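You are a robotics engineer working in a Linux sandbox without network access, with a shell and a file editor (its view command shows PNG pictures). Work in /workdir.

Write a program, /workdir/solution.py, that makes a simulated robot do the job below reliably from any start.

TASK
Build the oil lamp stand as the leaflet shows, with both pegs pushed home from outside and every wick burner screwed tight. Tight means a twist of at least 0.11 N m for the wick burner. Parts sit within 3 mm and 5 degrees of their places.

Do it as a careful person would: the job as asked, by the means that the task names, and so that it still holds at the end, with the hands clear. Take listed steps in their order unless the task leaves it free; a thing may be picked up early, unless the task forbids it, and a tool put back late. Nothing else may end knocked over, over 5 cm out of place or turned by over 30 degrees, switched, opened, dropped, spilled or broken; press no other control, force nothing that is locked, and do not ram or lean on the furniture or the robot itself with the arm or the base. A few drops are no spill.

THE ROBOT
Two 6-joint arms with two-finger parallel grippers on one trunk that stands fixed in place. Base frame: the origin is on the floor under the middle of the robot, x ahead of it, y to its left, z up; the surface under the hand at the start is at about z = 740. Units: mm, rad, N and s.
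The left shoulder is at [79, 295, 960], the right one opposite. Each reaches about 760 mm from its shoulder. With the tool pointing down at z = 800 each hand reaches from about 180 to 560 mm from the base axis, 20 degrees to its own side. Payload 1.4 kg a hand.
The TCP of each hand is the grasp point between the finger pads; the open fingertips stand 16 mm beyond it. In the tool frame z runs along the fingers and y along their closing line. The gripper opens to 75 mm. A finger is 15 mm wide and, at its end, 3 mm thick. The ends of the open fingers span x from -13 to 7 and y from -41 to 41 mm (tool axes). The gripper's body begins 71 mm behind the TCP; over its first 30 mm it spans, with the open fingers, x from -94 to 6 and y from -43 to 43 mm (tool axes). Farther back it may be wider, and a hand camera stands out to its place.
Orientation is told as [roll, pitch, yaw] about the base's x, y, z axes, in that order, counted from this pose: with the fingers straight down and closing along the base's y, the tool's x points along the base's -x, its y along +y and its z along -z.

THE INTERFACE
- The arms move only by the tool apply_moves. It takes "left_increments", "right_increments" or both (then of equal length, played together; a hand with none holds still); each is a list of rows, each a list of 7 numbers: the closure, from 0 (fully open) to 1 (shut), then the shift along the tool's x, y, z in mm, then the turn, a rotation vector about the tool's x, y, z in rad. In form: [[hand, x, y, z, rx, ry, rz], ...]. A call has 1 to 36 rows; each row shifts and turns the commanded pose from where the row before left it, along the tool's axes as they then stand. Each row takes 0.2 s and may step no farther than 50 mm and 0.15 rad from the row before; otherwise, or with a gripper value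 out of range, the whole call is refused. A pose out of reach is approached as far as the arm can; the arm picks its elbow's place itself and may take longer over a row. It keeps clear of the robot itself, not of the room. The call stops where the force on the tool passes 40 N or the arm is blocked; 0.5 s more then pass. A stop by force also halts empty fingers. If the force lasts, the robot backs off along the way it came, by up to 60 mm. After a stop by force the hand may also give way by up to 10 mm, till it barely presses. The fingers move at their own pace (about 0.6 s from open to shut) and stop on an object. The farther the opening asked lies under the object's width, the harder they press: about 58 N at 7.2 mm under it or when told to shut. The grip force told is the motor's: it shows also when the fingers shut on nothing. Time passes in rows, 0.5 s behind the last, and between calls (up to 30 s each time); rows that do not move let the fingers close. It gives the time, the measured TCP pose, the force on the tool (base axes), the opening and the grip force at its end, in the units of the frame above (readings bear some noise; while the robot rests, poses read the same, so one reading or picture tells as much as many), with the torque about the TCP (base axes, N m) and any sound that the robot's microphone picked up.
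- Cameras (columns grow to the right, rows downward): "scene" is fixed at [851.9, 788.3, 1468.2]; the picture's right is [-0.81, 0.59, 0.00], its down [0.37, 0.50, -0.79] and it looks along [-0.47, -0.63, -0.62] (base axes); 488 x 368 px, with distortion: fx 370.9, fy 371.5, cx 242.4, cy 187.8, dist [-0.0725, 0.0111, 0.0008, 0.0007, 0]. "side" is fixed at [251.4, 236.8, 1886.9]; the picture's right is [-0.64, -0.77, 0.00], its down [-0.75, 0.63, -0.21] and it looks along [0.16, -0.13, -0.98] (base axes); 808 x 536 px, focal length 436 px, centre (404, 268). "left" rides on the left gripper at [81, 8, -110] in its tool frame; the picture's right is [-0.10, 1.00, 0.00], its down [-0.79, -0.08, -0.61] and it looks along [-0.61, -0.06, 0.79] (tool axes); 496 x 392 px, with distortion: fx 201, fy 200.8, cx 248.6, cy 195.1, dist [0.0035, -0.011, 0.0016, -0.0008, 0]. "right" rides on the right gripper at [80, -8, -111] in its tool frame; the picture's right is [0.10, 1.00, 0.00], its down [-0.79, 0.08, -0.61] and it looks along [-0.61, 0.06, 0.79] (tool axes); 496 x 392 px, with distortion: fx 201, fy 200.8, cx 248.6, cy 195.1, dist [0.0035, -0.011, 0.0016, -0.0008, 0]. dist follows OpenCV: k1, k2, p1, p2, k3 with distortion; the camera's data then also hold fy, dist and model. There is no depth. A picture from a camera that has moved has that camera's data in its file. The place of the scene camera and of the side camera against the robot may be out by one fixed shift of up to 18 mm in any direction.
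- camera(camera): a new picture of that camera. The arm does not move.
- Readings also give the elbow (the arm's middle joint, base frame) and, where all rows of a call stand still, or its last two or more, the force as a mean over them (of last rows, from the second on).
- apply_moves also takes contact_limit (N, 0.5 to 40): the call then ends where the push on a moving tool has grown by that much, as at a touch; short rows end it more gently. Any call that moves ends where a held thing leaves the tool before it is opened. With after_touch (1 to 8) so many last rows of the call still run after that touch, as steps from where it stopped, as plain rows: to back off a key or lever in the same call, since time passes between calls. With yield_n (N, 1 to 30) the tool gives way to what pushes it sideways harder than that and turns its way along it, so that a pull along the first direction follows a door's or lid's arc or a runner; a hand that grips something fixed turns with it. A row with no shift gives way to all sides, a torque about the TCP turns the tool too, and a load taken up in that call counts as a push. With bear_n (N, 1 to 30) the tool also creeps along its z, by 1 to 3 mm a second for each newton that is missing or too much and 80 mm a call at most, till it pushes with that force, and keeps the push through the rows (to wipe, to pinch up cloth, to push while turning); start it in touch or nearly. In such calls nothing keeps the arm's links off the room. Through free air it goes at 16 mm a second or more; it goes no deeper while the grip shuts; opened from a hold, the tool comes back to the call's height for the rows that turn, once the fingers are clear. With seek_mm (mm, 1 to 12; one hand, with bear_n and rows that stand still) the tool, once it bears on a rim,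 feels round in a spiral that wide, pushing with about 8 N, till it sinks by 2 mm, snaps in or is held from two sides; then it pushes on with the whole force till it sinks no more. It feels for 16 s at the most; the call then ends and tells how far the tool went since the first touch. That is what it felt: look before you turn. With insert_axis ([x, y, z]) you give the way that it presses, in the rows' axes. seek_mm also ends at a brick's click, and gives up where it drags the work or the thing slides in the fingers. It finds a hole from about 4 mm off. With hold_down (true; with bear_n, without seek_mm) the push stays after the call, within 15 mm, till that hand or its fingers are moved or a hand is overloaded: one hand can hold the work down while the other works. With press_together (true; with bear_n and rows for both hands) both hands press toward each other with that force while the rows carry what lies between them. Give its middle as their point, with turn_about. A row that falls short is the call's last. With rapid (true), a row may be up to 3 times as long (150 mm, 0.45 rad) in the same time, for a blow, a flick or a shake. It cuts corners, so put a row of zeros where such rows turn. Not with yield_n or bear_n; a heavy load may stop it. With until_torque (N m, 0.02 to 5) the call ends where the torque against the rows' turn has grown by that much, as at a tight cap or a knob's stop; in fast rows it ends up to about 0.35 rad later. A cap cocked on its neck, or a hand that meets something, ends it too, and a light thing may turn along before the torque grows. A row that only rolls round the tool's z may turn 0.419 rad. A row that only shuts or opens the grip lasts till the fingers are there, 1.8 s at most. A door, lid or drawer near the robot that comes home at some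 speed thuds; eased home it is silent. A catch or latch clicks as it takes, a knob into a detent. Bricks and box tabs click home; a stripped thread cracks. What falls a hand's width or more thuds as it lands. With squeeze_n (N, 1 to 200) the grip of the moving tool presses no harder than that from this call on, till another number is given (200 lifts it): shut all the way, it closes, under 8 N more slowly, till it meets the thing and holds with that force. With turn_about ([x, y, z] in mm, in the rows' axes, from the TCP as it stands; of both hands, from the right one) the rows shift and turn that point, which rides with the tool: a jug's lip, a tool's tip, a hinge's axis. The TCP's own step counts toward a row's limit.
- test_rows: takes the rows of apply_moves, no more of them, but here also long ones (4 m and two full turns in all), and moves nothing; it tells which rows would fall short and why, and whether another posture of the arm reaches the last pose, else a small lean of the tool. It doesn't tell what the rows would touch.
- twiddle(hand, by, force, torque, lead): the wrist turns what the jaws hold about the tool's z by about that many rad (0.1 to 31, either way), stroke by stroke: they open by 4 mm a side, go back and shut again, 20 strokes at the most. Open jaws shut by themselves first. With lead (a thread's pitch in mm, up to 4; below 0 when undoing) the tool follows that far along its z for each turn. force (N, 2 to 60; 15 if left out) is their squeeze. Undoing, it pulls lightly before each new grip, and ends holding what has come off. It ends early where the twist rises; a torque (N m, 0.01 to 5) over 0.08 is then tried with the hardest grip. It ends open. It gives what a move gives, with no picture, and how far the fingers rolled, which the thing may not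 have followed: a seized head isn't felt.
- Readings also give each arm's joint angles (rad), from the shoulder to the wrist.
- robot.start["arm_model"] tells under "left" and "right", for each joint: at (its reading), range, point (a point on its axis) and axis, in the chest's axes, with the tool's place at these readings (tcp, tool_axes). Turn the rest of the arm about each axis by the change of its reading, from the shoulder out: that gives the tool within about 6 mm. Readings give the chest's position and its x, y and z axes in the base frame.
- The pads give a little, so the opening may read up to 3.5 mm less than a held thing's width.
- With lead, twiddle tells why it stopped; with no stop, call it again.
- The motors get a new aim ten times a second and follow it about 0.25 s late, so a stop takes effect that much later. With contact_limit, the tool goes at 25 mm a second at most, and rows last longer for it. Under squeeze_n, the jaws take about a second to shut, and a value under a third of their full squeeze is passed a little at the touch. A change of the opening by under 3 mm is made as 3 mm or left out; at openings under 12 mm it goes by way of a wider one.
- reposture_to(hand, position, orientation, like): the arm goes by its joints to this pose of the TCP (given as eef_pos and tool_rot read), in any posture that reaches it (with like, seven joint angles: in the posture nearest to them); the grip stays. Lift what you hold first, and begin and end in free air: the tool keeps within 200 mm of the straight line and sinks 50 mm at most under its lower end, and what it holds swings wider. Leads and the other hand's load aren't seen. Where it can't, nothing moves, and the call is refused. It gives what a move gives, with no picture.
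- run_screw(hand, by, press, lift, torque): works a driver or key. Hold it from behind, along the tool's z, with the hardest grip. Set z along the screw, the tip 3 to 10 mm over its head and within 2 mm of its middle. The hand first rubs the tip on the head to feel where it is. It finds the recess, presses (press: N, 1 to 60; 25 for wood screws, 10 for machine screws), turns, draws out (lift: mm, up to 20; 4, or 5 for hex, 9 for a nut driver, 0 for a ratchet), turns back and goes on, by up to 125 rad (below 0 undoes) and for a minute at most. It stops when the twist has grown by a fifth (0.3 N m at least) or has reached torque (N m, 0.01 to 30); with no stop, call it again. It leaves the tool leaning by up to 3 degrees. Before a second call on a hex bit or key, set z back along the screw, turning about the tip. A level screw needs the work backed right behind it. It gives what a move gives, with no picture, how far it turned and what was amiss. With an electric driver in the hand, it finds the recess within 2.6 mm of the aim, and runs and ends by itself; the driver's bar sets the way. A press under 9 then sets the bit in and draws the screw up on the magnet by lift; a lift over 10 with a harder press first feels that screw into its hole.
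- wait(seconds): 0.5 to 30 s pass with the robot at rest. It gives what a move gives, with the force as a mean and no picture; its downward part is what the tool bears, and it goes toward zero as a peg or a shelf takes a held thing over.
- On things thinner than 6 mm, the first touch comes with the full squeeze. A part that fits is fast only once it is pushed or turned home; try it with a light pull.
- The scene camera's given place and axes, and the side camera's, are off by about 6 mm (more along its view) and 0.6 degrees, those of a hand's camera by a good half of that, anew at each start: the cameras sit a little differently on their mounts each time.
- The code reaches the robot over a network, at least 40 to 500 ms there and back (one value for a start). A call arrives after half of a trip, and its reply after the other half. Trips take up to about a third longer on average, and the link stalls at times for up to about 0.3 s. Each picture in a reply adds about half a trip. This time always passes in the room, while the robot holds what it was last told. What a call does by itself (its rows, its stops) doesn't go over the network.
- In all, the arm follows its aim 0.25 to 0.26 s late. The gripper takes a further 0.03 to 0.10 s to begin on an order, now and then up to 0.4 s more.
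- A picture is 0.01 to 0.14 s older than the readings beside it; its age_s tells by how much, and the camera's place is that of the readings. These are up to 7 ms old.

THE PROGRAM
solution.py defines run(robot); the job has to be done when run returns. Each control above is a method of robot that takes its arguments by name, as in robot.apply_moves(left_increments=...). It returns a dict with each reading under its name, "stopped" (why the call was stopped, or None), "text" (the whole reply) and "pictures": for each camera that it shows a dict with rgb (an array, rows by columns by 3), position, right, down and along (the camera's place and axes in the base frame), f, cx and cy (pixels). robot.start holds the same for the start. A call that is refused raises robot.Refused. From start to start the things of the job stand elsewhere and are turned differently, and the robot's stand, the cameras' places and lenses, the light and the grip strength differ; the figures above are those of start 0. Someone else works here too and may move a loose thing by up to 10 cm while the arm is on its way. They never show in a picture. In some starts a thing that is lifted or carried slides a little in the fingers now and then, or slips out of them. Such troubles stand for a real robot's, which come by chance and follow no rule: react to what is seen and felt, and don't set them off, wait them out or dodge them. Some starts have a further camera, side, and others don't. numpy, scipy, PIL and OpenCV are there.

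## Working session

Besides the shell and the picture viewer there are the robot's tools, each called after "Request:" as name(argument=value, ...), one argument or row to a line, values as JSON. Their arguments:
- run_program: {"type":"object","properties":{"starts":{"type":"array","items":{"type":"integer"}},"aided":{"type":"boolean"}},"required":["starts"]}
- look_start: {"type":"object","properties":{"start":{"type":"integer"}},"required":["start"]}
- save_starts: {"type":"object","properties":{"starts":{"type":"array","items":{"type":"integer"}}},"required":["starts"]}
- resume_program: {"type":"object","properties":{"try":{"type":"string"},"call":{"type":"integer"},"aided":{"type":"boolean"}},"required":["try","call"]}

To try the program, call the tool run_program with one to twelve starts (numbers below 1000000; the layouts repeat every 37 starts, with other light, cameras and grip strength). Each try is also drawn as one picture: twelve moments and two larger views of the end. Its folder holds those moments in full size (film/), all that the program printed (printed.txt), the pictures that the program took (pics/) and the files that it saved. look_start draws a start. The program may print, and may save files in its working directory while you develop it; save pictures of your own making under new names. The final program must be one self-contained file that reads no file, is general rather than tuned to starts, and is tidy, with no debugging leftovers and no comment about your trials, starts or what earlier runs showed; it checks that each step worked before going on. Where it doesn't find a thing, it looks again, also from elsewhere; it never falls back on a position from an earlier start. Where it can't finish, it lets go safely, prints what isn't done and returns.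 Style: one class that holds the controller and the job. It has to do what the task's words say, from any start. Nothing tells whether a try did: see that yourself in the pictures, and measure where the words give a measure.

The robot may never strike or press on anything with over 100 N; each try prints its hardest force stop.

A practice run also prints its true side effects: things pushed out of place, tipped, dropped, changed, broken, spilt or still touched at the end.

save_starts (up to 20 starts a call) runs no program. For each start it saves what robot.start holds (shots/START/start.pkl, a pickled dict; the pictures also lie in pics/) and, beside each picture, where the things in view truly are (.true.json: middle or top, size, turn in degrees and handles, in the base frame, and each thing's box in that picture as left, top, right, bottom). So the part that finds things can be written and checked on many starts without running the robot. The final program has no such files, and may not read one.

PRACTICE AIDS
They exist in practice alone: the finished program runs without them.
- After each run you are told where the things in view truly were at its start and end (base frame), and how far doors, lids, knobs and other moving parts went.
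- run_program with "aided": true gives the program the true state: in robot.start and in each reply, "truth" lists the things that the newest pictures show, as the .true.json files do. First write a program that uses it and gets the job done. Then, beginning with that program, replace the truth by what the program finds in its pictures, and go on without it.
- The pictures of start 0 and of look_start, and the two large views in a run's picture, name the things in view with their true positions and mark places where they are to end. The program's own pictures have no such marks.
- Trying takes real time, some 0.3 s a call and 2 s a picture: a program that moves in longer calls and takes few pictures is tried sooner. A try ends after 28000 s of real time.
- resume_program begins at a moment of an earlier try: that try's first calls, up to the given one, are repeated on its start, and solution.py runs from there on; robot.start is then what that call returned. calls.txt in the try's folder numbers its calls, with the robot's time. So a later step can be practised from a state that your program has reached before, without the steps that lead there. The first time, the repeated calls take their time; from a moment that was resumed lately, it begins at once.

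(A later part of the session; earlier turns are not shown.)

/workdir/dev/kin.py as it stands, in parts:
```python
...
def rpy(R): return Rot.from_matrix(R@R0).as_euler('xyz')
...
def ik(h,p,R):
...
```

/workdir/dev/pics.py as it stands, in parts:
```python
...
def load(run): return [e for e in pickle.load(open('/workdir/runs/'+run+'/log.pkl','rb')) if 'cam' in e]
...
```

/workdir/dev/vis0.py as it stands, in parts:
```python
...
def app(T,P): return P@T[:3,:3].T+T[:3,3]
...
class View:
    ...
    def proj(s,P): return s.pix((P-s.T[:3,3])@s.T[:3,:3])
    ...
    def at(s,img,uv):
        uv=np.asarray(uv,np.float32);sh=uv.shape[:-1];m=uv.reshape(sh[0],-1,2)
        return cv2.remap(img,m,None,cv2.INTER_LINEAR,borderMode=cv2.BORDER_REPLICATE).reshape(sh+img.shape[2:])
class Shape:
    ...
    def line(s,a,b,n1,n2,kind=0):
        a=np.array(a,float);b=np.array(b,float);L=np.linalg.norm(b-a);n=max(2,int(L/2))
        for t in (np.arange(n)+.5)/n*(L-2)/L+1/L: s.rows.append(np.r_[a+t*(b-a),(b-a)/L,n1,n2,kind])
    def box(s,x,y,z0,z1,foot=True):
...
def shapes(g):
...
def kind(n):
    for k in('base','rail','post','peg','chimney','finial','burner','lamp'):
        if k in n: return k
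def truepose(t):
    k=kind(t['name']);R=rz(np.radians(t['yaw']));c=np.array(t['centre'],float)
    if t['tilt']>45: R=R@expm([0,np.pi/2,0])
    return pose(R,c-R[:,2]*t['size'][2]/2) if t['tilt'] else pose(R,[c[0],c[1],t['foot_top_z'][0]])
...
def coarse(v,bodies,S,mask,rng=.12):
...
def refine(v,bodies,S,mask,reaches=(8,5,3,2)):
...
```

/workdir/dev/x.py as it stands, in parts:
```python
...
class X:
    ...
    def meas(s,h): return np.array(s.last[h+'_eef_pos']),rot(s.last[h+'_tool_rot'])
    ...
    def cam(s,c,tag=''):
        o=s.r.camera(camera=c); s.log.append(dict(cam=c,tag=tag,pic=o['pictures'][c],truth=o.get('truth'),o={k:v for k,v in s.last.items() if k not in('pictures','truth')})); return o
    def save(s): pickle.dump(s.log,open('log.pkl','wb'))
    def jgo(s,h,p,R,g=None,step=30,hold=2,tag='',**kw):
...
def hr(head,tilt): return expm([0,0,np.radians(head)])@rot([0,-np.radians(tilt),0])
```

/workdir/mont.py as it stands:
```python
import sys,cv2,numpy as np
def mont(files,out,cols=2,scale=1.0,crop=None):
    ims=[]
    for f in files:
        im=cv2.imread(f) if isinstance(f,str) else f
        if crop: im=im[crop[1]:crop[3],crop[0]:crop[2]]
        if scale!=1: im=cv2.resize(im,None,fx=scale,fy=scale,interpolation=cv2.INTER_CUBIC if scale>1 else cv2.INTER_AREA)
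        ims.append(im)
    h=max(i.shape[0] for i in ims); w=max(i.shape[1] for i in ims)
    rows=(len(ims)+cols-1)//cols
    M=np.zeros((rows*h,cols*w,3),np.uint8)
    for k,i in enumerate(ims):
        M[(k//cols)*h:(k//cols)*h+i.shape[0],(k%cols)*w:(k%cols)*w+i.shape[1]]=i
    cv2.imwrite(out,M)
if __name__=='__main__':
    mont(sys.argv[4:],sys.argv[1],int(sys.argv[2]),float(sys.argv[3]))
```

View /workdir/start0/pics/000_scene.png

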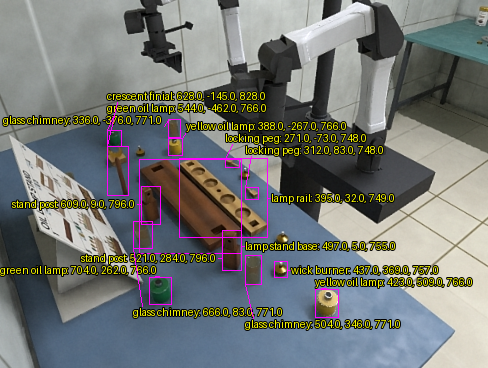

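```bash
cd /workdir; ls v | head -80; cat dev/pics.py; cat dev/cal.py; python - <<'E'
import json,glob
d=json.load(open(glob.glob('shots/0/pics/*scene.true.json')[0]))
print(json.dumps(d)[:2500])
E
```

```text
a.png
b.png
c.png
import sys,pickle,cv2,numpy as np
sys.path.insert(0,'/workdir')
from mont import mont
def load(run): return [e for e in pickle.load(open('/workdir/runs/'+run+'/log.pkl','rb')) if 'cam' in e]
if __name__=='__main__':
    E=load(sys.argv[1]); idx=eval(sys.argv[2]); ims=[]
    for i in idx:
        if i>=len(E): break
        im=E[i]['pic']['rgb'][:,:,::-1].copy()
        if len(sys.argv)>5: im=im[:int(sys.argv[5])]
        im=im[::-1,::-1].copy()
        cv2.putText(im,str(i),(5,20),0,.7,(0,0,255),2); ims.append(im)
    mont(ims,'/workdir/v/a.png',int(sys.argv[3]),float(sys.argv[4]))
import sys;sys.path.insert(0,'/workdir/dev')
import pickle
from vis0 import *
from kin import *
from scipy.optimize import least_squares
np.set_printoptions(precision=2,suppress=True,linewidth=200)
MASS=[(1,1.47,[80,0,1092]),(2,.98,[200,0,1280]),(3,.47,[330,0,1240]),(4,.40,[330,0,1200]),(5,.65,[325,0,1135])]
def grav(h,q):
    s=SG[h];p,R,ps,ax=fk(h,q,True);tau=np.zeros(6)
    P=np.array([[60,300*s,919],[80,300*s,960],[80,300*s,1224],[325,300*s,1284],[325,300*s,1210],[325,300*s,1174.7]],float)
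    Rj=np.eye(3);Rs=[]
    A=np.array([[0,0,-s],[0,1,0],[0,1,0],[0,1,0],[s,0,0],[0,0,s]],float)
    for j in range(6): Rj=Rj@expm(A[j]*(q[j]-QH[j]));Rs.append(Rj)
    for j,m,c in MASS:
        c=ps[j]+Rs[j]@(np.array(c)+[0,300*s,0]-P[j])
        tau[:j+1]+=(np.cross(c-ps[:j+1],[0,0,-9.81*m/1000])*ax[:j+1]).sum(1)
    return tau
def data(run,h):
    G,B,V=pickle.load(open('runs/'+run+'/ba.pkl','rb'));V=[v for v in V if v['e']['cam']==h]
    M=np.mean([inv(toolpose(v['e']))@v['T0'] for v in V],0);u,_,w=np.linalg.svd(M[:3,:3]);M[:3,:3]=u@w
    for v in V:
        v['T'][2,3]+=2.3
        Tt=v['T0']@inv(M);v['q']=ik(h,Tt[:3,3],Tt[:3,:3]);v['tau']=grav(h,v['q']);v['J']=jac(h,v['q']);v['Tt']=Tt
        Tr=v['T']@inv(M);v['d']=np.r_[Tr[:3,3]-Tt[:3,3],logm(Tr[:3,:3]@Tt[:3,:3].T)];v['dq']=np.linalg.solve(v['J'],v['d'])
    return V,M
if __name__=='__main__':
  for run in('007_start2','007_start15','007_start35'):
    for h in SG:
        V,M=data(run,h);V=V[2:];print(run,h,'rot',np.degrees(np.mean([v['Tt'][:3,:3].T@v['d'][3:] for v in V],0)),'pos',np.mean([v['d'][:3] for v in V],0))
        for name in('off','off+mount','off+mount+base','off+mount+comp','off+mount+comp+gain','off+mount+comp+sign','off+mount+comp+sign+gain+base'):
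            A=[];y=[]
            for v in V:
                R=v['Tt'][:3,:3];J=v['J'];c=[J/1000]
                if 'mount' in name: c.append(np.block([[R,0*R],[0*R,R/1000]]))
                if 'comp' in name: c.append((J*v['tau'])[:,1:5]/1000)
                if 'sign' in name: c.append((J*np.tanh(v['tau']/.03))[:,1:]/1000)
                if 'gain' in name: c.append((J*(v['q']-QH))/1000)
                if 'base' in name: p=v['Tt'][:3,3]-[60,300*SG[h],960];c.append(np.block([[np.eye(3),np.cross(np.eye(3),p).T/1000],[0*R,np.eye(3)/1000]]))
                W=np.diag([1,1,1,250,250,250]);A.append(W@np.hstack(c));y.append(W@v['d'])
            A=np.concatenate(A);y=np.concatenate(y);w=np.ones(len(y))
            for it in range(4):
                x=np.linalg.solve(A.T@(A*w[:,None])+np.eye(A.shape[1])*1e-3,A.T@(w*y));r=(y-A@x).reshape(-1,6);w=np.repeat(1/(1+(r**2).sum(1)/6),6)
            print('  ',name,np.median(np.abs(r),0)*1.48,x.round(0).astype(int).tolist() if name in('off+mount+comp','off+mount+comp+sign') else '')
{"time_s": 0.0, "things": [{"name": "lamp stand base", "centre": [497.0, 5.0, 755.0], "size": [420.0, 100.0, 30.0], "yaw": -89.0, "tilt": 0, "foot_top_z": [740.0, 770.0], "box": [139, 159, 241, 253]}, {"name": "lamp rail", "centre": [395.0, 32.0, 749.0], "size": [404.0, 56.0, 18.0], "yaw": -90.0, "tilt": 0, "foot_top_z": [740.0, 758.0], "box": [179, 158, 267, 237]}, {"name": "stand post", "centre": [521.0, 284.0, 796.0], "size": [24.0, 36.0, 112.0], "yaw": -147.0, "tilt": 0, "foot_top_z": [740.0, 852.0], "box": [222, 230, 241, 270]}, {"name": "locking peg", "centre": [312.0, 83.0, 748.0], "size": [16.0, 16.0, 52.0], "yaw": -91.0, "tilt": 90, "foot_top_z": [740.0, 756.0], "box": [245, 187, 258, 199]}, {"name": "stand post", "centre": [609.0, 9.0, 796.0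], "size": [24.0, 36.0, 112.0], "yaw": 98.0, "tilt": 0, "foot_top_z": [740.0, 852.0], "box": [141, 186, 160, 224]}, {"name": "locking peg", "centre": [271.0, -73.0, 748.0], "size": [16.0, 16.0, 52.0], "yaw": -74.0, "tilt": 90, "foot_top_z": [740.0, 756.0], "box": [225, 159, 239, 167]}, {"name": "green oil lamp", "centre": [704.0, 262.0, 766.0], "size": [44.0, 44.0, 52.0], "yaw": 98.0, "tilt": 0, "foot_top_z": [740.0, 793.0], "box": [149, 277, 171, 304]}, {"name": "glass chimney", "centre": [666.0, 83.0, 771.0], "size": [38.0, 38.0, 62.0], "yaw": -68.0, "tilt": 0, "foot_top_z": [740.0, 802.0], "box": [133, 221, 152, 248]}, {"name": "yellow oil lamp", "centre": [423.0, 509.0, 766.0], "size": [44.0, 44.0, 52.0], "yaw": -106.0, "tilt": 0, "foot_top_z": [740.0, 793.0], "box": [315, 289, 338, 317]}, {"name": "glass chimney", "centre": [504.0, 346.0, 771.0], "size": [38.0, 38.0, 62.0], "yaw": -164.0, "tilt": 0, "foot_top_z": [740.0, 802.0], "box": [245, 255, 261, 284]}, {"name": "yellow oil lamp", "centre": [388.0, -267.0, 766.0], "size": [44.0, 44.0, 52.0], "yaw": -166.0, "tilt": 0, "foot_top_z": [740.0, 793.0], "box": [168, 138, 182, 155]}, {"name": "glass chimney", "centre": [336.0, -376.0, 771.0], "size": [38.0, 38.0, 62.0], "yaw": -166.0, "tilt": 0, "foot_top_z": [740.0, 802.0], "box": [168, 119, 180, 137]}, {"name": "green oil lamp", "centre": [544.0, -462.0, 766.0], "size": [44.0, 44.0, 52.0], "yaw": 144.0, "tilt": 0, "foot_top_z": [740.0, 793.0], "box": [107, 130, 121, 146]}, {"name": "glass chimney", "centre": [762.0, -261.0, 771.0], "size": [38.0, 38.0, 62.0], "yaw": 171.0, "tilt": 0, "foot_top_z": [740.0, 802.0]}, {"name": "crescent finial", "centre": [628.0, -145.0, 828.0], "size": [44.0, 14.0, 177.0], "y
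```

```bash
cd /workdir; python mont.py v/m0.png 2 1.3 shots/0/pics/000_left.png shots/0/pics/000_right.png; ls shots/0/pics; cat st.py
```

```text
000_left.json
000_left.png
000_left.true.json
000_right.json
000_right.png
000_right.true.json
000_scene.json
000_scene.png
000_scene.true.json
000_side.json
000_side.png
000_side.true.json
import json,glob,pickle,numpy as np
for s in range(37):
    d=pickle.load(open(f'shots/{s}/start.pkl','rb'))
    T=json.load(open(f'shots/{s}/pics/000_scene.true.json'))['things']
    print(s,[c for c in ('scene','side') if c in d],d['left_eef_pos'],d['right_eef_pos'],d['chest position'],len(T))
    from collections import defaultdict
    D=defaultdict(list)
    for t in T: D[t['name']].append((int(t['centre'][0]),int(t['centre'][1]),int(t['yaw']))+((t['tilt'],) if t['tilt'] not in(0,) else ()))
    print('    ',' | '.join(k.split()[-1 if 'oil' not in k else 0]+' '+' '.join(str(x).replace(' ','') for x in v) for k,v in D.items()))
```

View /workdir/v/m0.png

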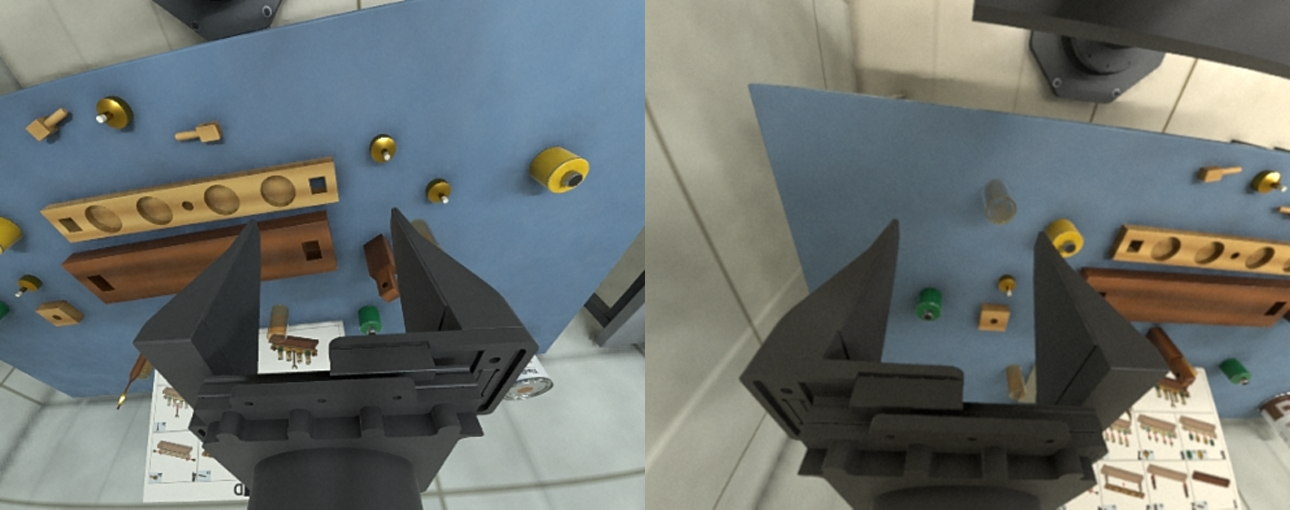

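```bash
cd /workdir; python - <<'E'
import json,pickle,numpy as np,cv2,sys
sys.path.insert(0,'dev')
from mont import mont
ims=[]
for s in range(37):
    T=json.load(open(f'shots/{s}/pics/000_scene.true.json'))['things']
    im=np.full((200,330,3),255,np.uint8)
    def P(x,y): return (int(165-y/4.2),int(210-x/4.2))
    for sy in(-300,300):
        cv2.circle(im,P(60,sy),int(480/4.2),(200,200,200),1)
    for t in T:
        c=np.array(t['centre'][:2]);a=np.radians(t['yaw']);R=np.array([[np.cos(a),-np.sin(a)],[np.sin(a),np.cos(a)]]);sz=t['size']
        n=t['name'];col={'base':(30,60,120),'rail':(80,160,220),'post':(0,0,200),'peg':(200,0,200),'chimney':(200,150,0),'finial':(0,0,0),'burner':(0,120,255)}.get(n.split()[-1],(0,160,0) if 'green' in n else (0,210,230))
        h=np.array(sz[:2])/2 if t['tilt']<45 else np.array([sz[2],sz[1]])/2
        q=np.array([P(*(c+R@(h*k))) for k in([1,1],[1,-1],[-1,-1],[-1,1])])
        cv2.fillPoly(im,[q],col)
    cv2.putText(im,str(s),(3,195),0,.5,(0,0,0),1);cv2.rectangle(im,(0,0),(329,199),(0,0,0),1)
    ims.append(im)
mont(ims,'v/lay.png',6,1)
E
```

```text
(no output)
```

View /workdir/v/lay.png

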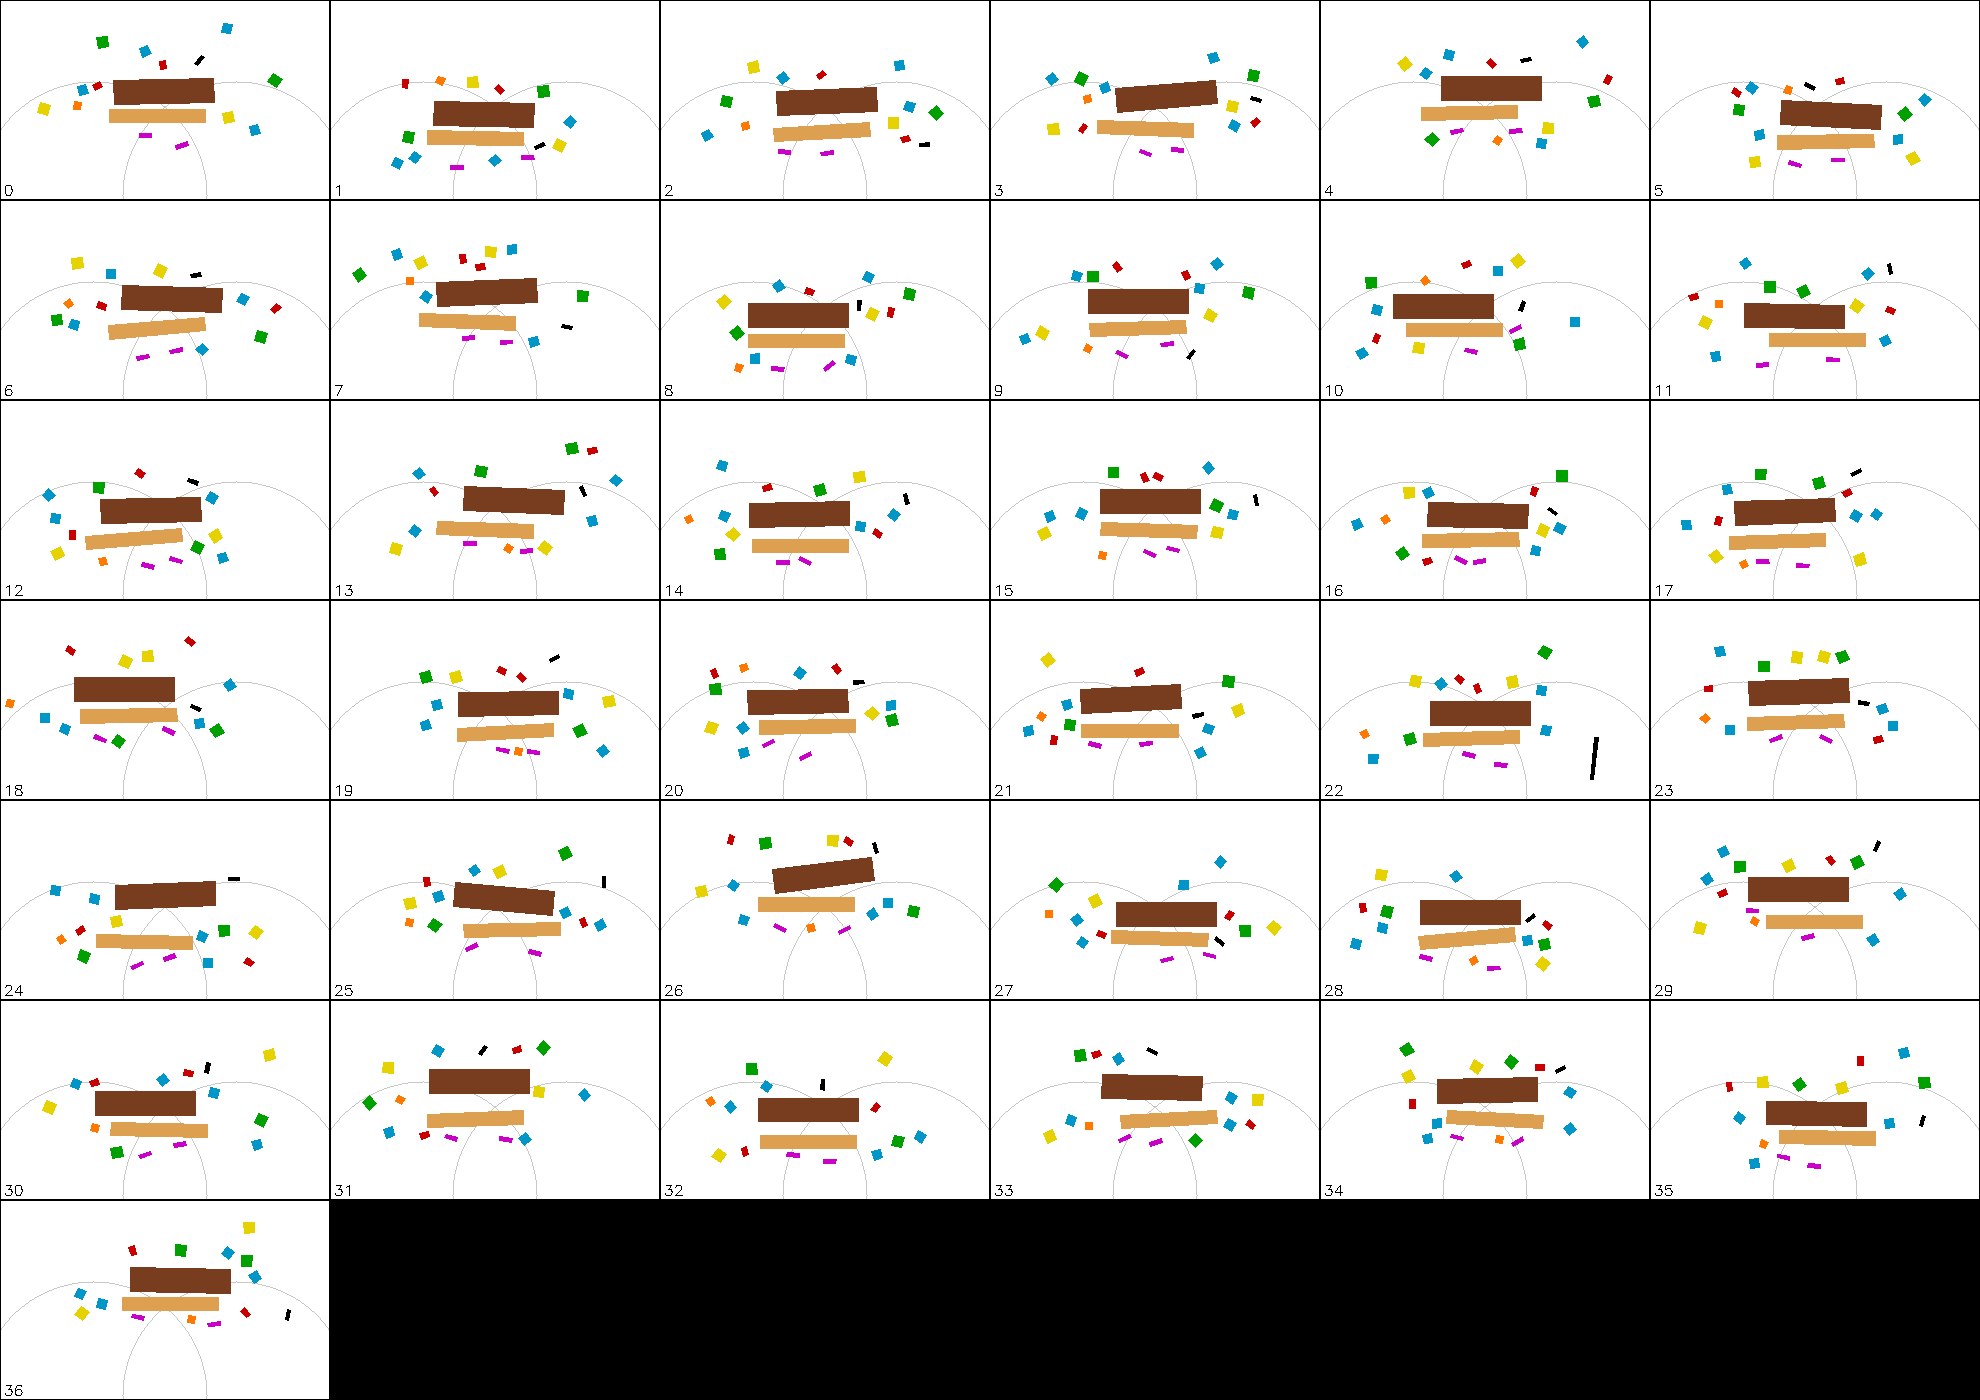

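```bash
cd /workdir; python - <<'E'
import pickle,numpy as np
A=[];B=[]
for s in range(37):
    d=pickle.load(open(f'shots/{s}/start.pkl','rb'));A.append(np.r_[d['chest position'],np.ravel(d['chest axes'])]);B.append(np.r_[d['left_eef_pos'],d['right_eef_pos']])
print(np.min(A,0),np.max(A,0),np.min(B,0),np.max(B,0));p=d['pictures']['left'];print({k:v for k,v in p.items() if k!='rgb'},list(d))
E
cat > solution.py <<'E'
import sys;sys.path.insert(0,'/workdir/dev')
from x import *
np.set_printoptions(precision=1,suppress=True,linewidth=200)
def run(robot):
    x=X(robot)
    def rp(h,p,R):
        t=x.last['clock'];o=robot.reposture_to(hand=h,position=list(map(float,p)),orientation=list(map(float,rpy(R))),like=list(np.insert(ik(h,np.array(p,float),R),2,0)))
        x.last=o;x.cmd[h]=(np.array(p,float),R);print('rp',round(o['clock']-t,2),(ik(h,*x.meas(h))-ik(h,np.array(p,float),R))*1e3,o['stopped']);return o
    o=rp('left',[380,250,950],hr(-20,10));print(o['text'][:600])
    rp('left',[380,250,950],hr(-20,10));rp('left',[380,250,953],hr(-20,10));rp('left',[380,250,930],hr(-20,10))
    o=robot.test_rows(left_increments=[[0,0,0,10,0,0,0]]);print(o)
    o=robot.test_rows(left_increments=[[0,-400,0,0,0,0,0]]);print(o)
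    x.jgo('left',[400,130,960],hr(0,0));x.jgo('right',[430,-120,1020],hr(75,45));x.cam('right')
    x.jgo('left',[400,130,960],hr(-80,0));x.cam('right')
    x.jgo('left',[400,130,960],hr(70,0));x.cam('right')
    x.jgo('left',[400,130,960],hr(0,0),g=1,hold=5);x.cam('right')
    x.jgo('right',[430,-150,1100],hr(75,55));x.cam('right')
    x.jgo('left',[300,400,960],hr(0,0),g=0)
    x.jgo('right',[520,-230,930],hr(30,50));x.cam('right')
    x.jgo('right',[570,-190,940],hr(30,55));x.cam('right')
    x.jgo('right',[590,-230,940],hr(60,55));x.cam('right')
    x.save()
E
```

```text
[-2.000e-01 -2.000e-01  9.598e+02  1.000e+00  0.000e+00  0.000e+00
  0.000e+00  1.000e+00  0.000e+00  0.000e+00  0.000e+00  1.000e+00] [2.000e-01 2.000e-01 9.603e+02 1.000e+00 0.000e+00 0.000e+00 0.000e+00
 1.000e+00 0.000e+00 0.000e+00 0.000e+00 1.000e+00] [ 235.4   44.4  961.5  252.4 -472.6  958.8] [ 356.2  491.4 1026.7  347.9  -10.8 1025.3]
{'position': array([ 195.7,  449. , 1096.6]), 'right': array([0.0838, 0.9965, 0.0051]), 'down': array([ 0.7912, -0.0696,  0.6075]), 'along': array([ 0.6057, -0.0469, -0.7943]), 'f': 201.0, 'cx': 248.6, 'cy': 195.1, 'fy': 200.8, 'dist': array([ 0.0035, -0.011 ,  0.0016, -0.0008,  0.    ]), 'model': 'radial', 'age_s': 0.026} ['stopped', 'text', 'clock', 'left_eef_pos', 'left_tool_rot', 'left_force', 'left_ft_torque', 'left_finger_gap', 'left_finger_force', 'left_joint angles', 'left_elbow', 'right_eef_pos', 'right_tool_rot', 'right_force', 'right_ft_torque', 'right_finger_gap', 'right_finger_force', 'right_joint angles', 'right_elbow', 'chest position', 'chest axes', 'pictures', 'arm_model']
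```

Request:
run_program(
  starts=[0],
  aided=true,
)

```text
start 0: the program ran to its end; ended at 51 s after 24 calls; force stops 0; side effects: none; picture: runs/008_start0/film.png
truly, at the start (base frame, mm): lamp stand base middle [497.0, 5.0, 755.0], turned -89.0 degrees; lamp rail middle [395.0, 32.0, 749.0], turned -90.0 degrees; stand post middle [521.0, 284.0, 796.0], turned -147.0 degrees; locking peg middle [312.0, 83.0, 748.0], turned -91.0 degrees; stand post middle [609.0, 9.0, 796.0], turned 98.0 degrees; locking peg middle [271.0, -73.0, 748.0], turned -74.0 degrees; green oil lamp middle [704.0, 262.0, 766.0], turned 98.0 degrees; glass chimney middle [666.0, 83.0, 771.0], turned -68.0 degrees; yellow oil lamp middle [423.0, 509.0, 766.0], turned -106.0 degrees; glass chimney middle [504.0, 346.0, 771.0], turned -164.0 degrees; yellow oil lamp middle [388.0, -267.0, 766.0], turned -166.0 degrees; glass chimney middle [336.0, -376.0, 771.0], turned -166.0 degrees; green oil lamp middle [544.0, -462.0, 766.0], turned 144.0 degrees; glass chimney middle [762.0, -261.0, 771.0], turned 171.0 degrees; crescent finial middle [628.0, -145.0, 828.0], turned 138.0 degrees; wick burner middle [437.0, 369.0, 757.0], turned 83.0 degrees
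truly, at the end (base frame, mm): lamp stand base middle [497.0, 5.0, 755.0], turned -89.0 degrees; lamp rail middle [395.0, 32.0, 749.0], turned -90.0 degrees; stand post middle [521.0, 284.0, 796.0], turned -147.0 degrees; locking peg middle [312.0, 83.0, 748.0], turned -91.0 degrees; stand post middle [609.0, 9.0, 796.0], turned 98.0 degrees; locking peg middle [271.0, -73.0, 748.0], turned -74.0 degrees; green oil lamp middle [704.0, 262.0, 766.0], turned 98.0 degrees; glass chimney middle [666.0, 83.0, 771.0], turned -68.0 degrees; yellow oil lamp middle [423.0, 509.0, 766.0], turned -106.0 degrees; glass chimney middle [504.0, 346.0, 771.0], turned -164.0 degrees; yellow oil lamp middle [388.0, -267.0, 766.0], turned -166.0 degrees; glass chimney middle [336.0, -376.0, 771.0], turned -166.0 degrees; green oil lamp middle [544.0, -462.0, 766.0], turned 144.0 degrees; glass chimney middle [762.0, -261.0, 771.0], turned 171.0 degrees; crescent finial middle [628.0, -145.0, 828.0], turned 138.0 degrees; wick burner middle [437.0, 369.0, 757.0], turned 83.0 degrees
rom here)', 'left hand would fall short': 'row 1 (row 1: joint 4 at its end (1 is at the shoulder); short by 247.0 mm and 0.0 rad; no clear posture reaches the last pose from here)', 'truth': [{'name': 'lamp stand base', 'centre': [497.0, 5.0, 755.0], 'size': [420.0, 100.0, 30.0], 'yaw': -89.0, 'tilt': 0, 'foot_top_z': [740.0, 770.0]}, {'name': 'lamp rail', 'centre': [395.0, 32.0, 749.0], 'size': [404.0, 56.0, 18.0], 'yaw': -90.0, 'tilt': 0, 'foot_top_z': [740.0, 758.0]}, {'name': 'stand post', 'centre': [521.0, 284.0, 796.0], 'size': [24.0, 36.0, 112.0], 'yaw': -147.0, 'tilt': 0, 'foot_top_z': [740.0, 852.0]}, {'name': 'locking peg', 'centre': [312.0, 83.0, 748.0], 'size': [16.0, 16.0, 52.0], 'yaw': -91.0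, 'tilt': 90, 'foot_top_z': [740.0, 756.0]}, {'name': 'stand post', 'centre': [609.0, 9.0, 796.0], 'size': [24.0, 36.0, 112.0], 'yaw': 98.0, 'tilt': 0, 'foot_top_z': [740.0, 852.0]}, {'name': 'locking peg', 'centre': [271.0, -73.0, 748.0], 'size': [16.0, 16.0, 52.0], 'yaw': -74.0, 'tilt': 90, 'foot_top_z': [740.0, 756.0]}, {'name': 'green oil lamp', 'centre': [704.0, 262.0, 766.0], 'size': [44.0, 44.0, 52.0], 'yaw': 98.0, 'tilt': 0, 'foot_top_z': [740.0, 793.0]}, {'name': 'glass chimney', 'centre': [666.0, 83.0, 771.0], 'size': [38.0, 38.0, 62.0], 'yaw': -68.0, 'tilt': 0, 'foot_top_z': [740.0, 802.0]}, {'name': 'yellow oil lamp', 'centre': [423.0, 509.0, 766.0], 'size': [44.0, 44.0, 52.0], 'yaw': -106.0, 'tilt': 0, 'foot_top_z': [740.0, 793.0]}, {'name': 'glass chimney', 'centre': [504.0, 346.0, 771.0], 'size': [38.0, 38.0, 62.0], 'yaw': -164.0, 'tilt': 0, 'foot_top_z': [740.0, 802.0]}, {'name': 'yellow oil lamp', 'centre': [388.0, -267.0, 766.0], 'size': [44.0, 44.0, 52.0], 'yaw': -166.0, 'tilt': 0, 'foot_top_z': [740.0, 793.0]}, {'name': 'glass chimney', 'centre': [336.0, -376.0, 771.0], 'size': [38.0, 38.0, 62.0], 'yaw': -166.0, 'tilt': 0, 'foot_top_z': [740.0, 802.0]}, {'name': 'green oil lamp', 'centre': [544.0, -462.0, 766.0], 'size': [44.0, 44.0, 52.0], 'yaw': 144.0, 'tilt': 0, 'foot_top_z': [740.0, 793.0]}, {'name': 'glass chimney', 'centre': [762.0, -261.0, 771.0], 'size': [38.0, 38.0, 62.0], 'yaw': 171.0, 'tilt': 0, 'foot_top_z': [740.0, 802.0]}, {'name': 'crescent finial', 'centre': [628.0, -145.0, 828.0], 'size': [44.0, 14.0, 177.0], 'yaw': 138.0, 'tilt': 0, 'foot_top_z': [740.0, 917.0]}, {'name': 'wick burner', 'centre': [437.0, 369.0, 757.0], 'size': [30.0, 30.0, 35.0], 'yaw': 83.0, 'tilt': 0, 'foot_top_z': [740.0, 775.0]}], 'pictures': {}}
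```

```bash
cd /workdir; cut -c1-330 runs/008_start0/printed.txt; python dev/pics.py 008_start0 "range(8)" 4 1
```

```text
rp 1.0 [  4.3 -12.8   1.2  29.1  15.4  57.1] None
clock: 1.0
left_eef_pos: [372.2, 250.0, 953.7]
left_tool_rot: [0.003, -0.155, -0.295]
left_force: [-2.3, -0.4, 0.4]
left_ft_torque: [0.08, 0.07, 0.01]
left_finger_gap: 75.0
left_finger_force: 0.1
left_joint angles: [0.168, 0.194, 0.0, 1.7, 1.093, 1.555, -0.126]
left_elbow: [130.1, 288.1, 1218.9]
right_eef_pos: [277.1, -434.6, 988.2]
right_tool_rot: [-0.002, 0.021, -0.01]
right_force: [-0.8, 1.6, -0.6]
right_ft_torque: [0.0, 0.01, 0.02]
right_finger_gap: 75.0
right_finger_force: 0.0
right_joint angles: [-0.471, 0.099, 0.0, 1.693, 1.367, 1.583, -0.461]
right_elbow: [100.8, -321.0, 1223.2]
chest 
rp 0.9 [  5.  -12.7   1.2  10.7  13.7  14.9] None
rp 0.8 [  5.  -11.7  11.6  -0.6  13.7  14.9] None
rp 0.9 [  4.9  -8.6 -15.4  27.5  12.4  14.7] None
{'stopped': None, 'text': 'every row is in reach', 'every row is in reach': '', 'truth': [{'name': 'lamp stand base', 'centre': [497.0, 5.0, 755.0], 'size': [420.0, 100.0, 30.0], 'yaw': -89.0, 'tilt': 0, 'foot_top_z': [740.0, 770.0]}, {'name': 'lamp rail', 'centre': [395.0, 32.0, 749.0], 'size': [404.0, 56.0, 18.0], 'yaw': -90.0
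{'stopped': None, 'text': 'left hand would fall short: row 1 (row 1: joint 4 at its end (1 is at the shoulder); short by 247.0 mm and 0.0 rad; no clear posture reaches the last pose from here)', 'left hand would fall short': 'row 1 (row 1: joint 4 at its end (1 is at the shoulder); short by 247.0 mm and 0.0 rad; no clear posture
```

View /workdir/v/a.png

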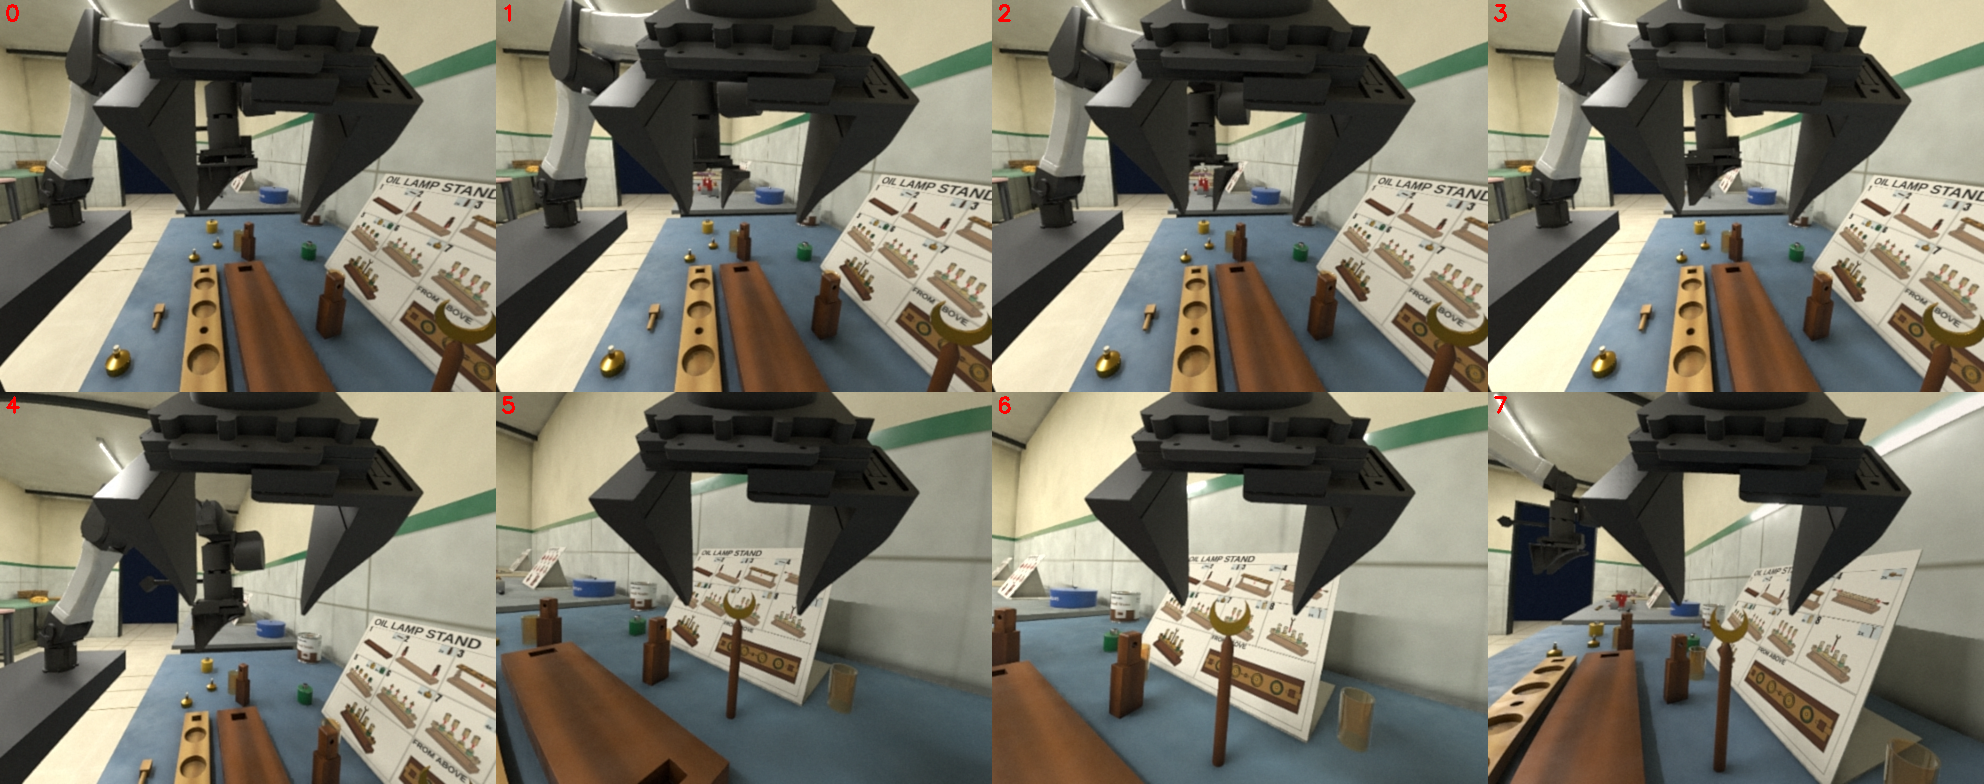

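```bash
cd /workdir; cat > dev/t.py <<'E'
import sys;sys.path.insert(0,'/workdir/dev')
from vis0 import *
from pics import load,mont
from kin import *
E=load('008_start0');S=shapes(dict(G,mx=178,hx=178,r1=48,r2=125,lh=41))
ims=[]
for i,box in((4,(130,100,290,270)),(7,(0,60,130,200)),(1,(170,70,290,230))):
    im=E[i]['pic']['rgb'][::-1,::-1,::-1].astype(float);im=(255*(im/255)**.5).astype(np.uint8)
    ims.append(cv2.resize(im[box[1]:box[3],box[0]:box[2]],None,fx=3.5,fy=3.5,interpolation=cv2.INTER_CUBIC))
e=E[6];v=View(e['pic']);B=[(kind(t['name']),truepose(t)) for t in e['truth'] if kind(t['name']) in('base','post','finial','lamp')]
T=[T for k,T in B if k=='finial'][0];mask=np.zeros(v.size[::-1],np.uint8);mask[175:]=1
coarse(v,B,S,mask);refine(v,B,S,mask)
x,z=np.meshgrid(np.arange(-30,30,.125),np.arange(185,110,-.125));im=v.at(v.rgb,v.proj(app(T,np.stack([x,0*x,z],-1))))[:,:,::-1].copy()
for k in range(-30,30,10): cv2.line(im,((k+30)*8,0),((k+30)*8,600),(255,0,0),1)
for k in range(110,185,10): cv2.line(im,(0,(185-k)*8),(480,(185-k)*8),(255,0,0),1);cv2.putText(im,str(k),(0,(185-k)*8),0,.5,(0,0,255))
ims.append(im);mont(ims,'v/a.png',4,.9)
E
python dev/t.py
```

```text
(no output)
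```

View /workdir/v/a.png

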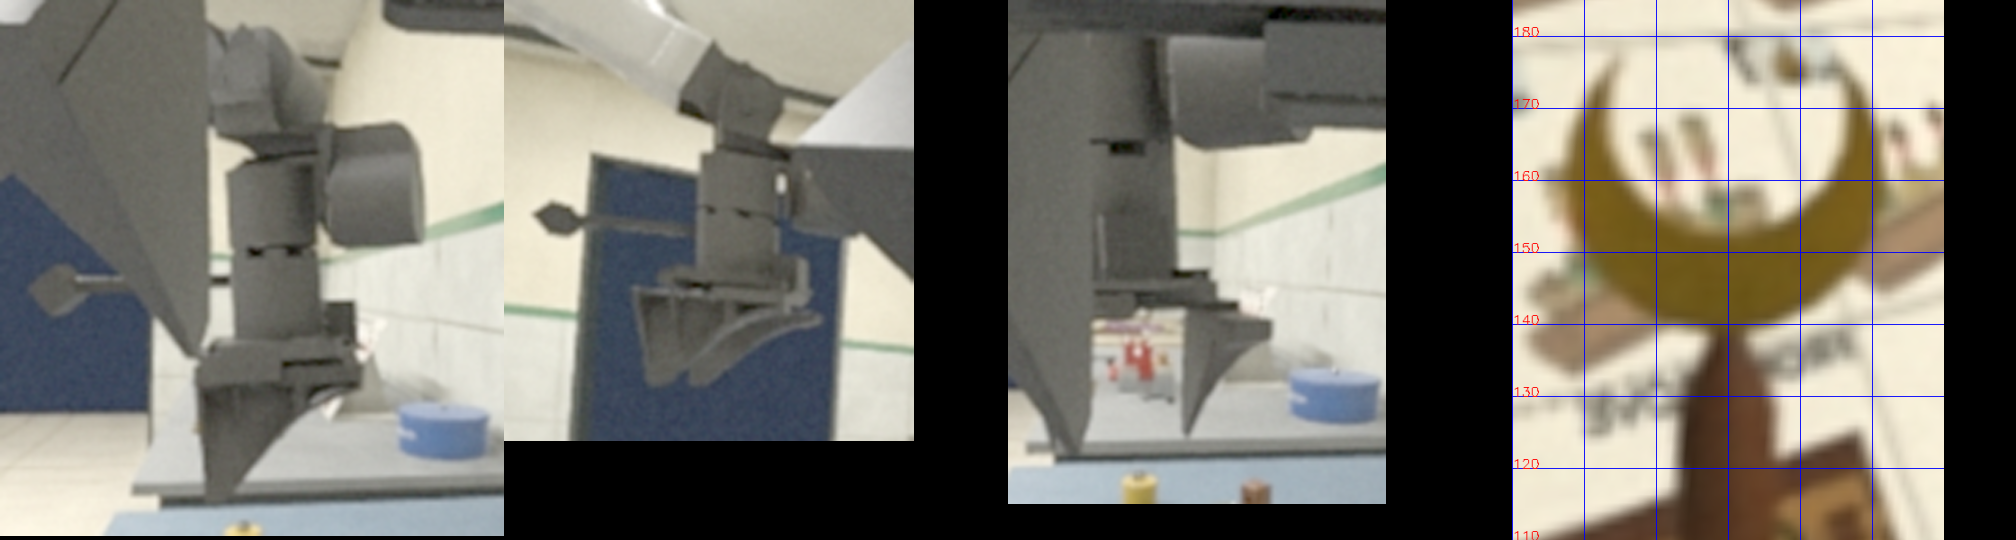

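```bash
cd /workdir
df -h . | tail -1; ls runs/008_start0 runs/008_start0/pics; head -c 900 runs/008_start0/calls.txt; cat dev/col2.py | head -30; python - <<'E'
import pickle
d=pickle.load(open('dev/col.pkl','rb'));print(type(d),len(d),[getattr(x,'shape',x) for x in d[0]])
E
```

```text
/dev/vda        252G  2.1G   80G   3% /
runs/008_start0:
calls.txt
film
film.png
log.pkl
pics
printed.txt
solution.py

runs/008_start0/pics:
000_left.json
000_left.png
000_right.json
000_right.png
000_scene.json
000_scene.png
000_side.json
000_side.png
011_right.json
011_right.png
013_right.json
013_right.png
016_right.json
016_right.png
018_right.json
018_right.png
021_right.json
021_right.png
026_right.json
026_right.png
028_right.json
028_right.png
031_right.json
031_right.png
1 1.0 s reposture_to
2 1.9 s reposture_to
3 2.7 s reposture_to
4 3.6 s reposture_to
5 3.8 s test_rows
6 4.0 s test_rows
7 8.8 s apply_moves
8 13.9 s apply_moves
9 14.0 s camera
10 17.8 s apply_moves
11 17.9 s camera
12 23.9 s apply_moves
13 24.0 s camera
14 28.6 s apply_moves
15 28.7 s camera
16 31.3 s apply_moves
17 31.4 s camera
18 37.0 s apply_moves
19 42.7 s apply_moves
20 42.8 s camera
21 45.0 s apply_moves
22 45.1 s camera
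23 50.5 s apply_moves
24 50.6 s camera
import pickle,numpy as np,cv2
np.set_printoptions(precision=2,suppress=True,linewidth=200)
D=pickle.load(open('dev/col.pkl','rb'));names=['none','table','base','rail','post','peg','green','yellow','chimney','finial','burner']
F={n:[] for n in names};tb=[]
for d in D:
    L=np.log(d['img'].astype(np.float32)+10);f=np.stack([L[...,0]-L[...,1],L[...,2]-L[...,1],L.mean(2)],-1);t=np.median(f[d['lab']==1],0);tb.append(np.r_[t,d['grip']])
    for i,n in enumerate(names):
        x=f[d['lab']==i]-t
        if i and len(x): F[n].append(x[np.random.randint(len(x),size=min(len(x),3000 if i==1 else 300))])
print(np.percentile(tb,[0,10,50,90,100],axis=0))
im=np.full((700,1500,3),255,np.uint8);cols=[0,(255,0,0),(0,0,120),(0,200,255),(0,0,255),(0,130,255),(0,160,0),(0,230,230),(200,0,200),(0,0,0),(100,130,0)]
for i,n in enumerate(names):
    if not i: continue
    x=np.concatenate(F[n]);print(n,len(x),np.percentile(x,[2,16,50,84,98],axis=0).T.tolist().__repr__() if 0 else np.percentile(x,[2,16,50,84,98],axis=0).T.ravel())
    for a,b,l in x[np.random.randint(len(x),size=6000 if i==1 else 1500)]:
        cv2.circle(im,(int(400+a*300),int(100-b*300)),1,cols[i],-1);cv2.circle(im,(int(1250+l*250),int(100-(b-a*.7)*270)),1,cols[i],-1)
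cv2.imwrite('v/a.png',im)
<class 'list'> 74 ['s', 'h', 'img', 'lab', 'T', 'grip']
```

```bash
cd /workdir; python dev/col2.py
```

```text
[[-0.24 -0.25  4.41 35.54 36.35 19.51]
 [-0.2   0.06  4.52 38.87 38.67 36.21]
 [-0.15  0.09  4.66 48.26 46.77 42.28]
 [-0.1   0.14  4.79 57.3  57.25 54.04]
 [ 0.49  0.18  5.02 81.04 77.59 74.39]]
table 222000 [-0.03 -0.02 -0.    0.02  0.24 -0.39 -0.06  0.    0.01  0.03 -0.71 -0.38  0.    0.14  0.32]
base 22200 [ 0.31  0.5   0.55  0.58  0.63 -0.65 -0.58 -0.52 -0.42 -0.18 -1.21 -0.64 -0.38 -0.19 -0.03]
rail 22200 [ 0.3   0.36  0.39  0.43  0.51 -0.86 -0.65 -0.6  -0.55 -0.38 -0.98 -0.23  0.14  0.32  0.49]
post 18560 [ 0.21  0.41  0.53  0.58  0.62 -0.65 -0.56 -0.44 -0.28 -0.12 -1.18 -0.97 -0.79 -0.55 -0.25]
peg 18233 [ 0.01  0.14  0.35  0.4   0.44 -0.71 -0.62 -0.5  -0.16 -0.   -1.28 -0.67 -0.15  0.25  0.43]
green 20720 [-0.92 -0.81 -0.6  -0.37 -0.12 -0.67 -0.61 -0.52 -0.37 -0.16 -1.19 -0.95 -0.64 -0.38 -0.13]
yellow 18816 [ 0.2   0.31  0.35  0.37  0.39 -1.61 -1.4  -1.1  -0.77 -0.35 -0.79 -0.48 -0.19  0.08  0.29]
chimney 22200 [ 0.03  0.13  0.2   0.31  0.39 -0.61 -0.44 -0.32 -0.16 -0.04 -0.58 -0.4  -0.25 -0.1   0.06]
finial 12717 [ 0.14  0.39  0.52  0.57  0.6  -0.62 -0.55 -0.46 -0.28 -0.09 -1.05 -0.84 -0.68 -0.51 -0.27]
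burner 9993 [ 0.13  0.24  0.37  0.43  0.45 -1.36 -1.24 -0.99 -0.6  -0.24 -1.41 -0.83 -0.43  0.    0.74]
```

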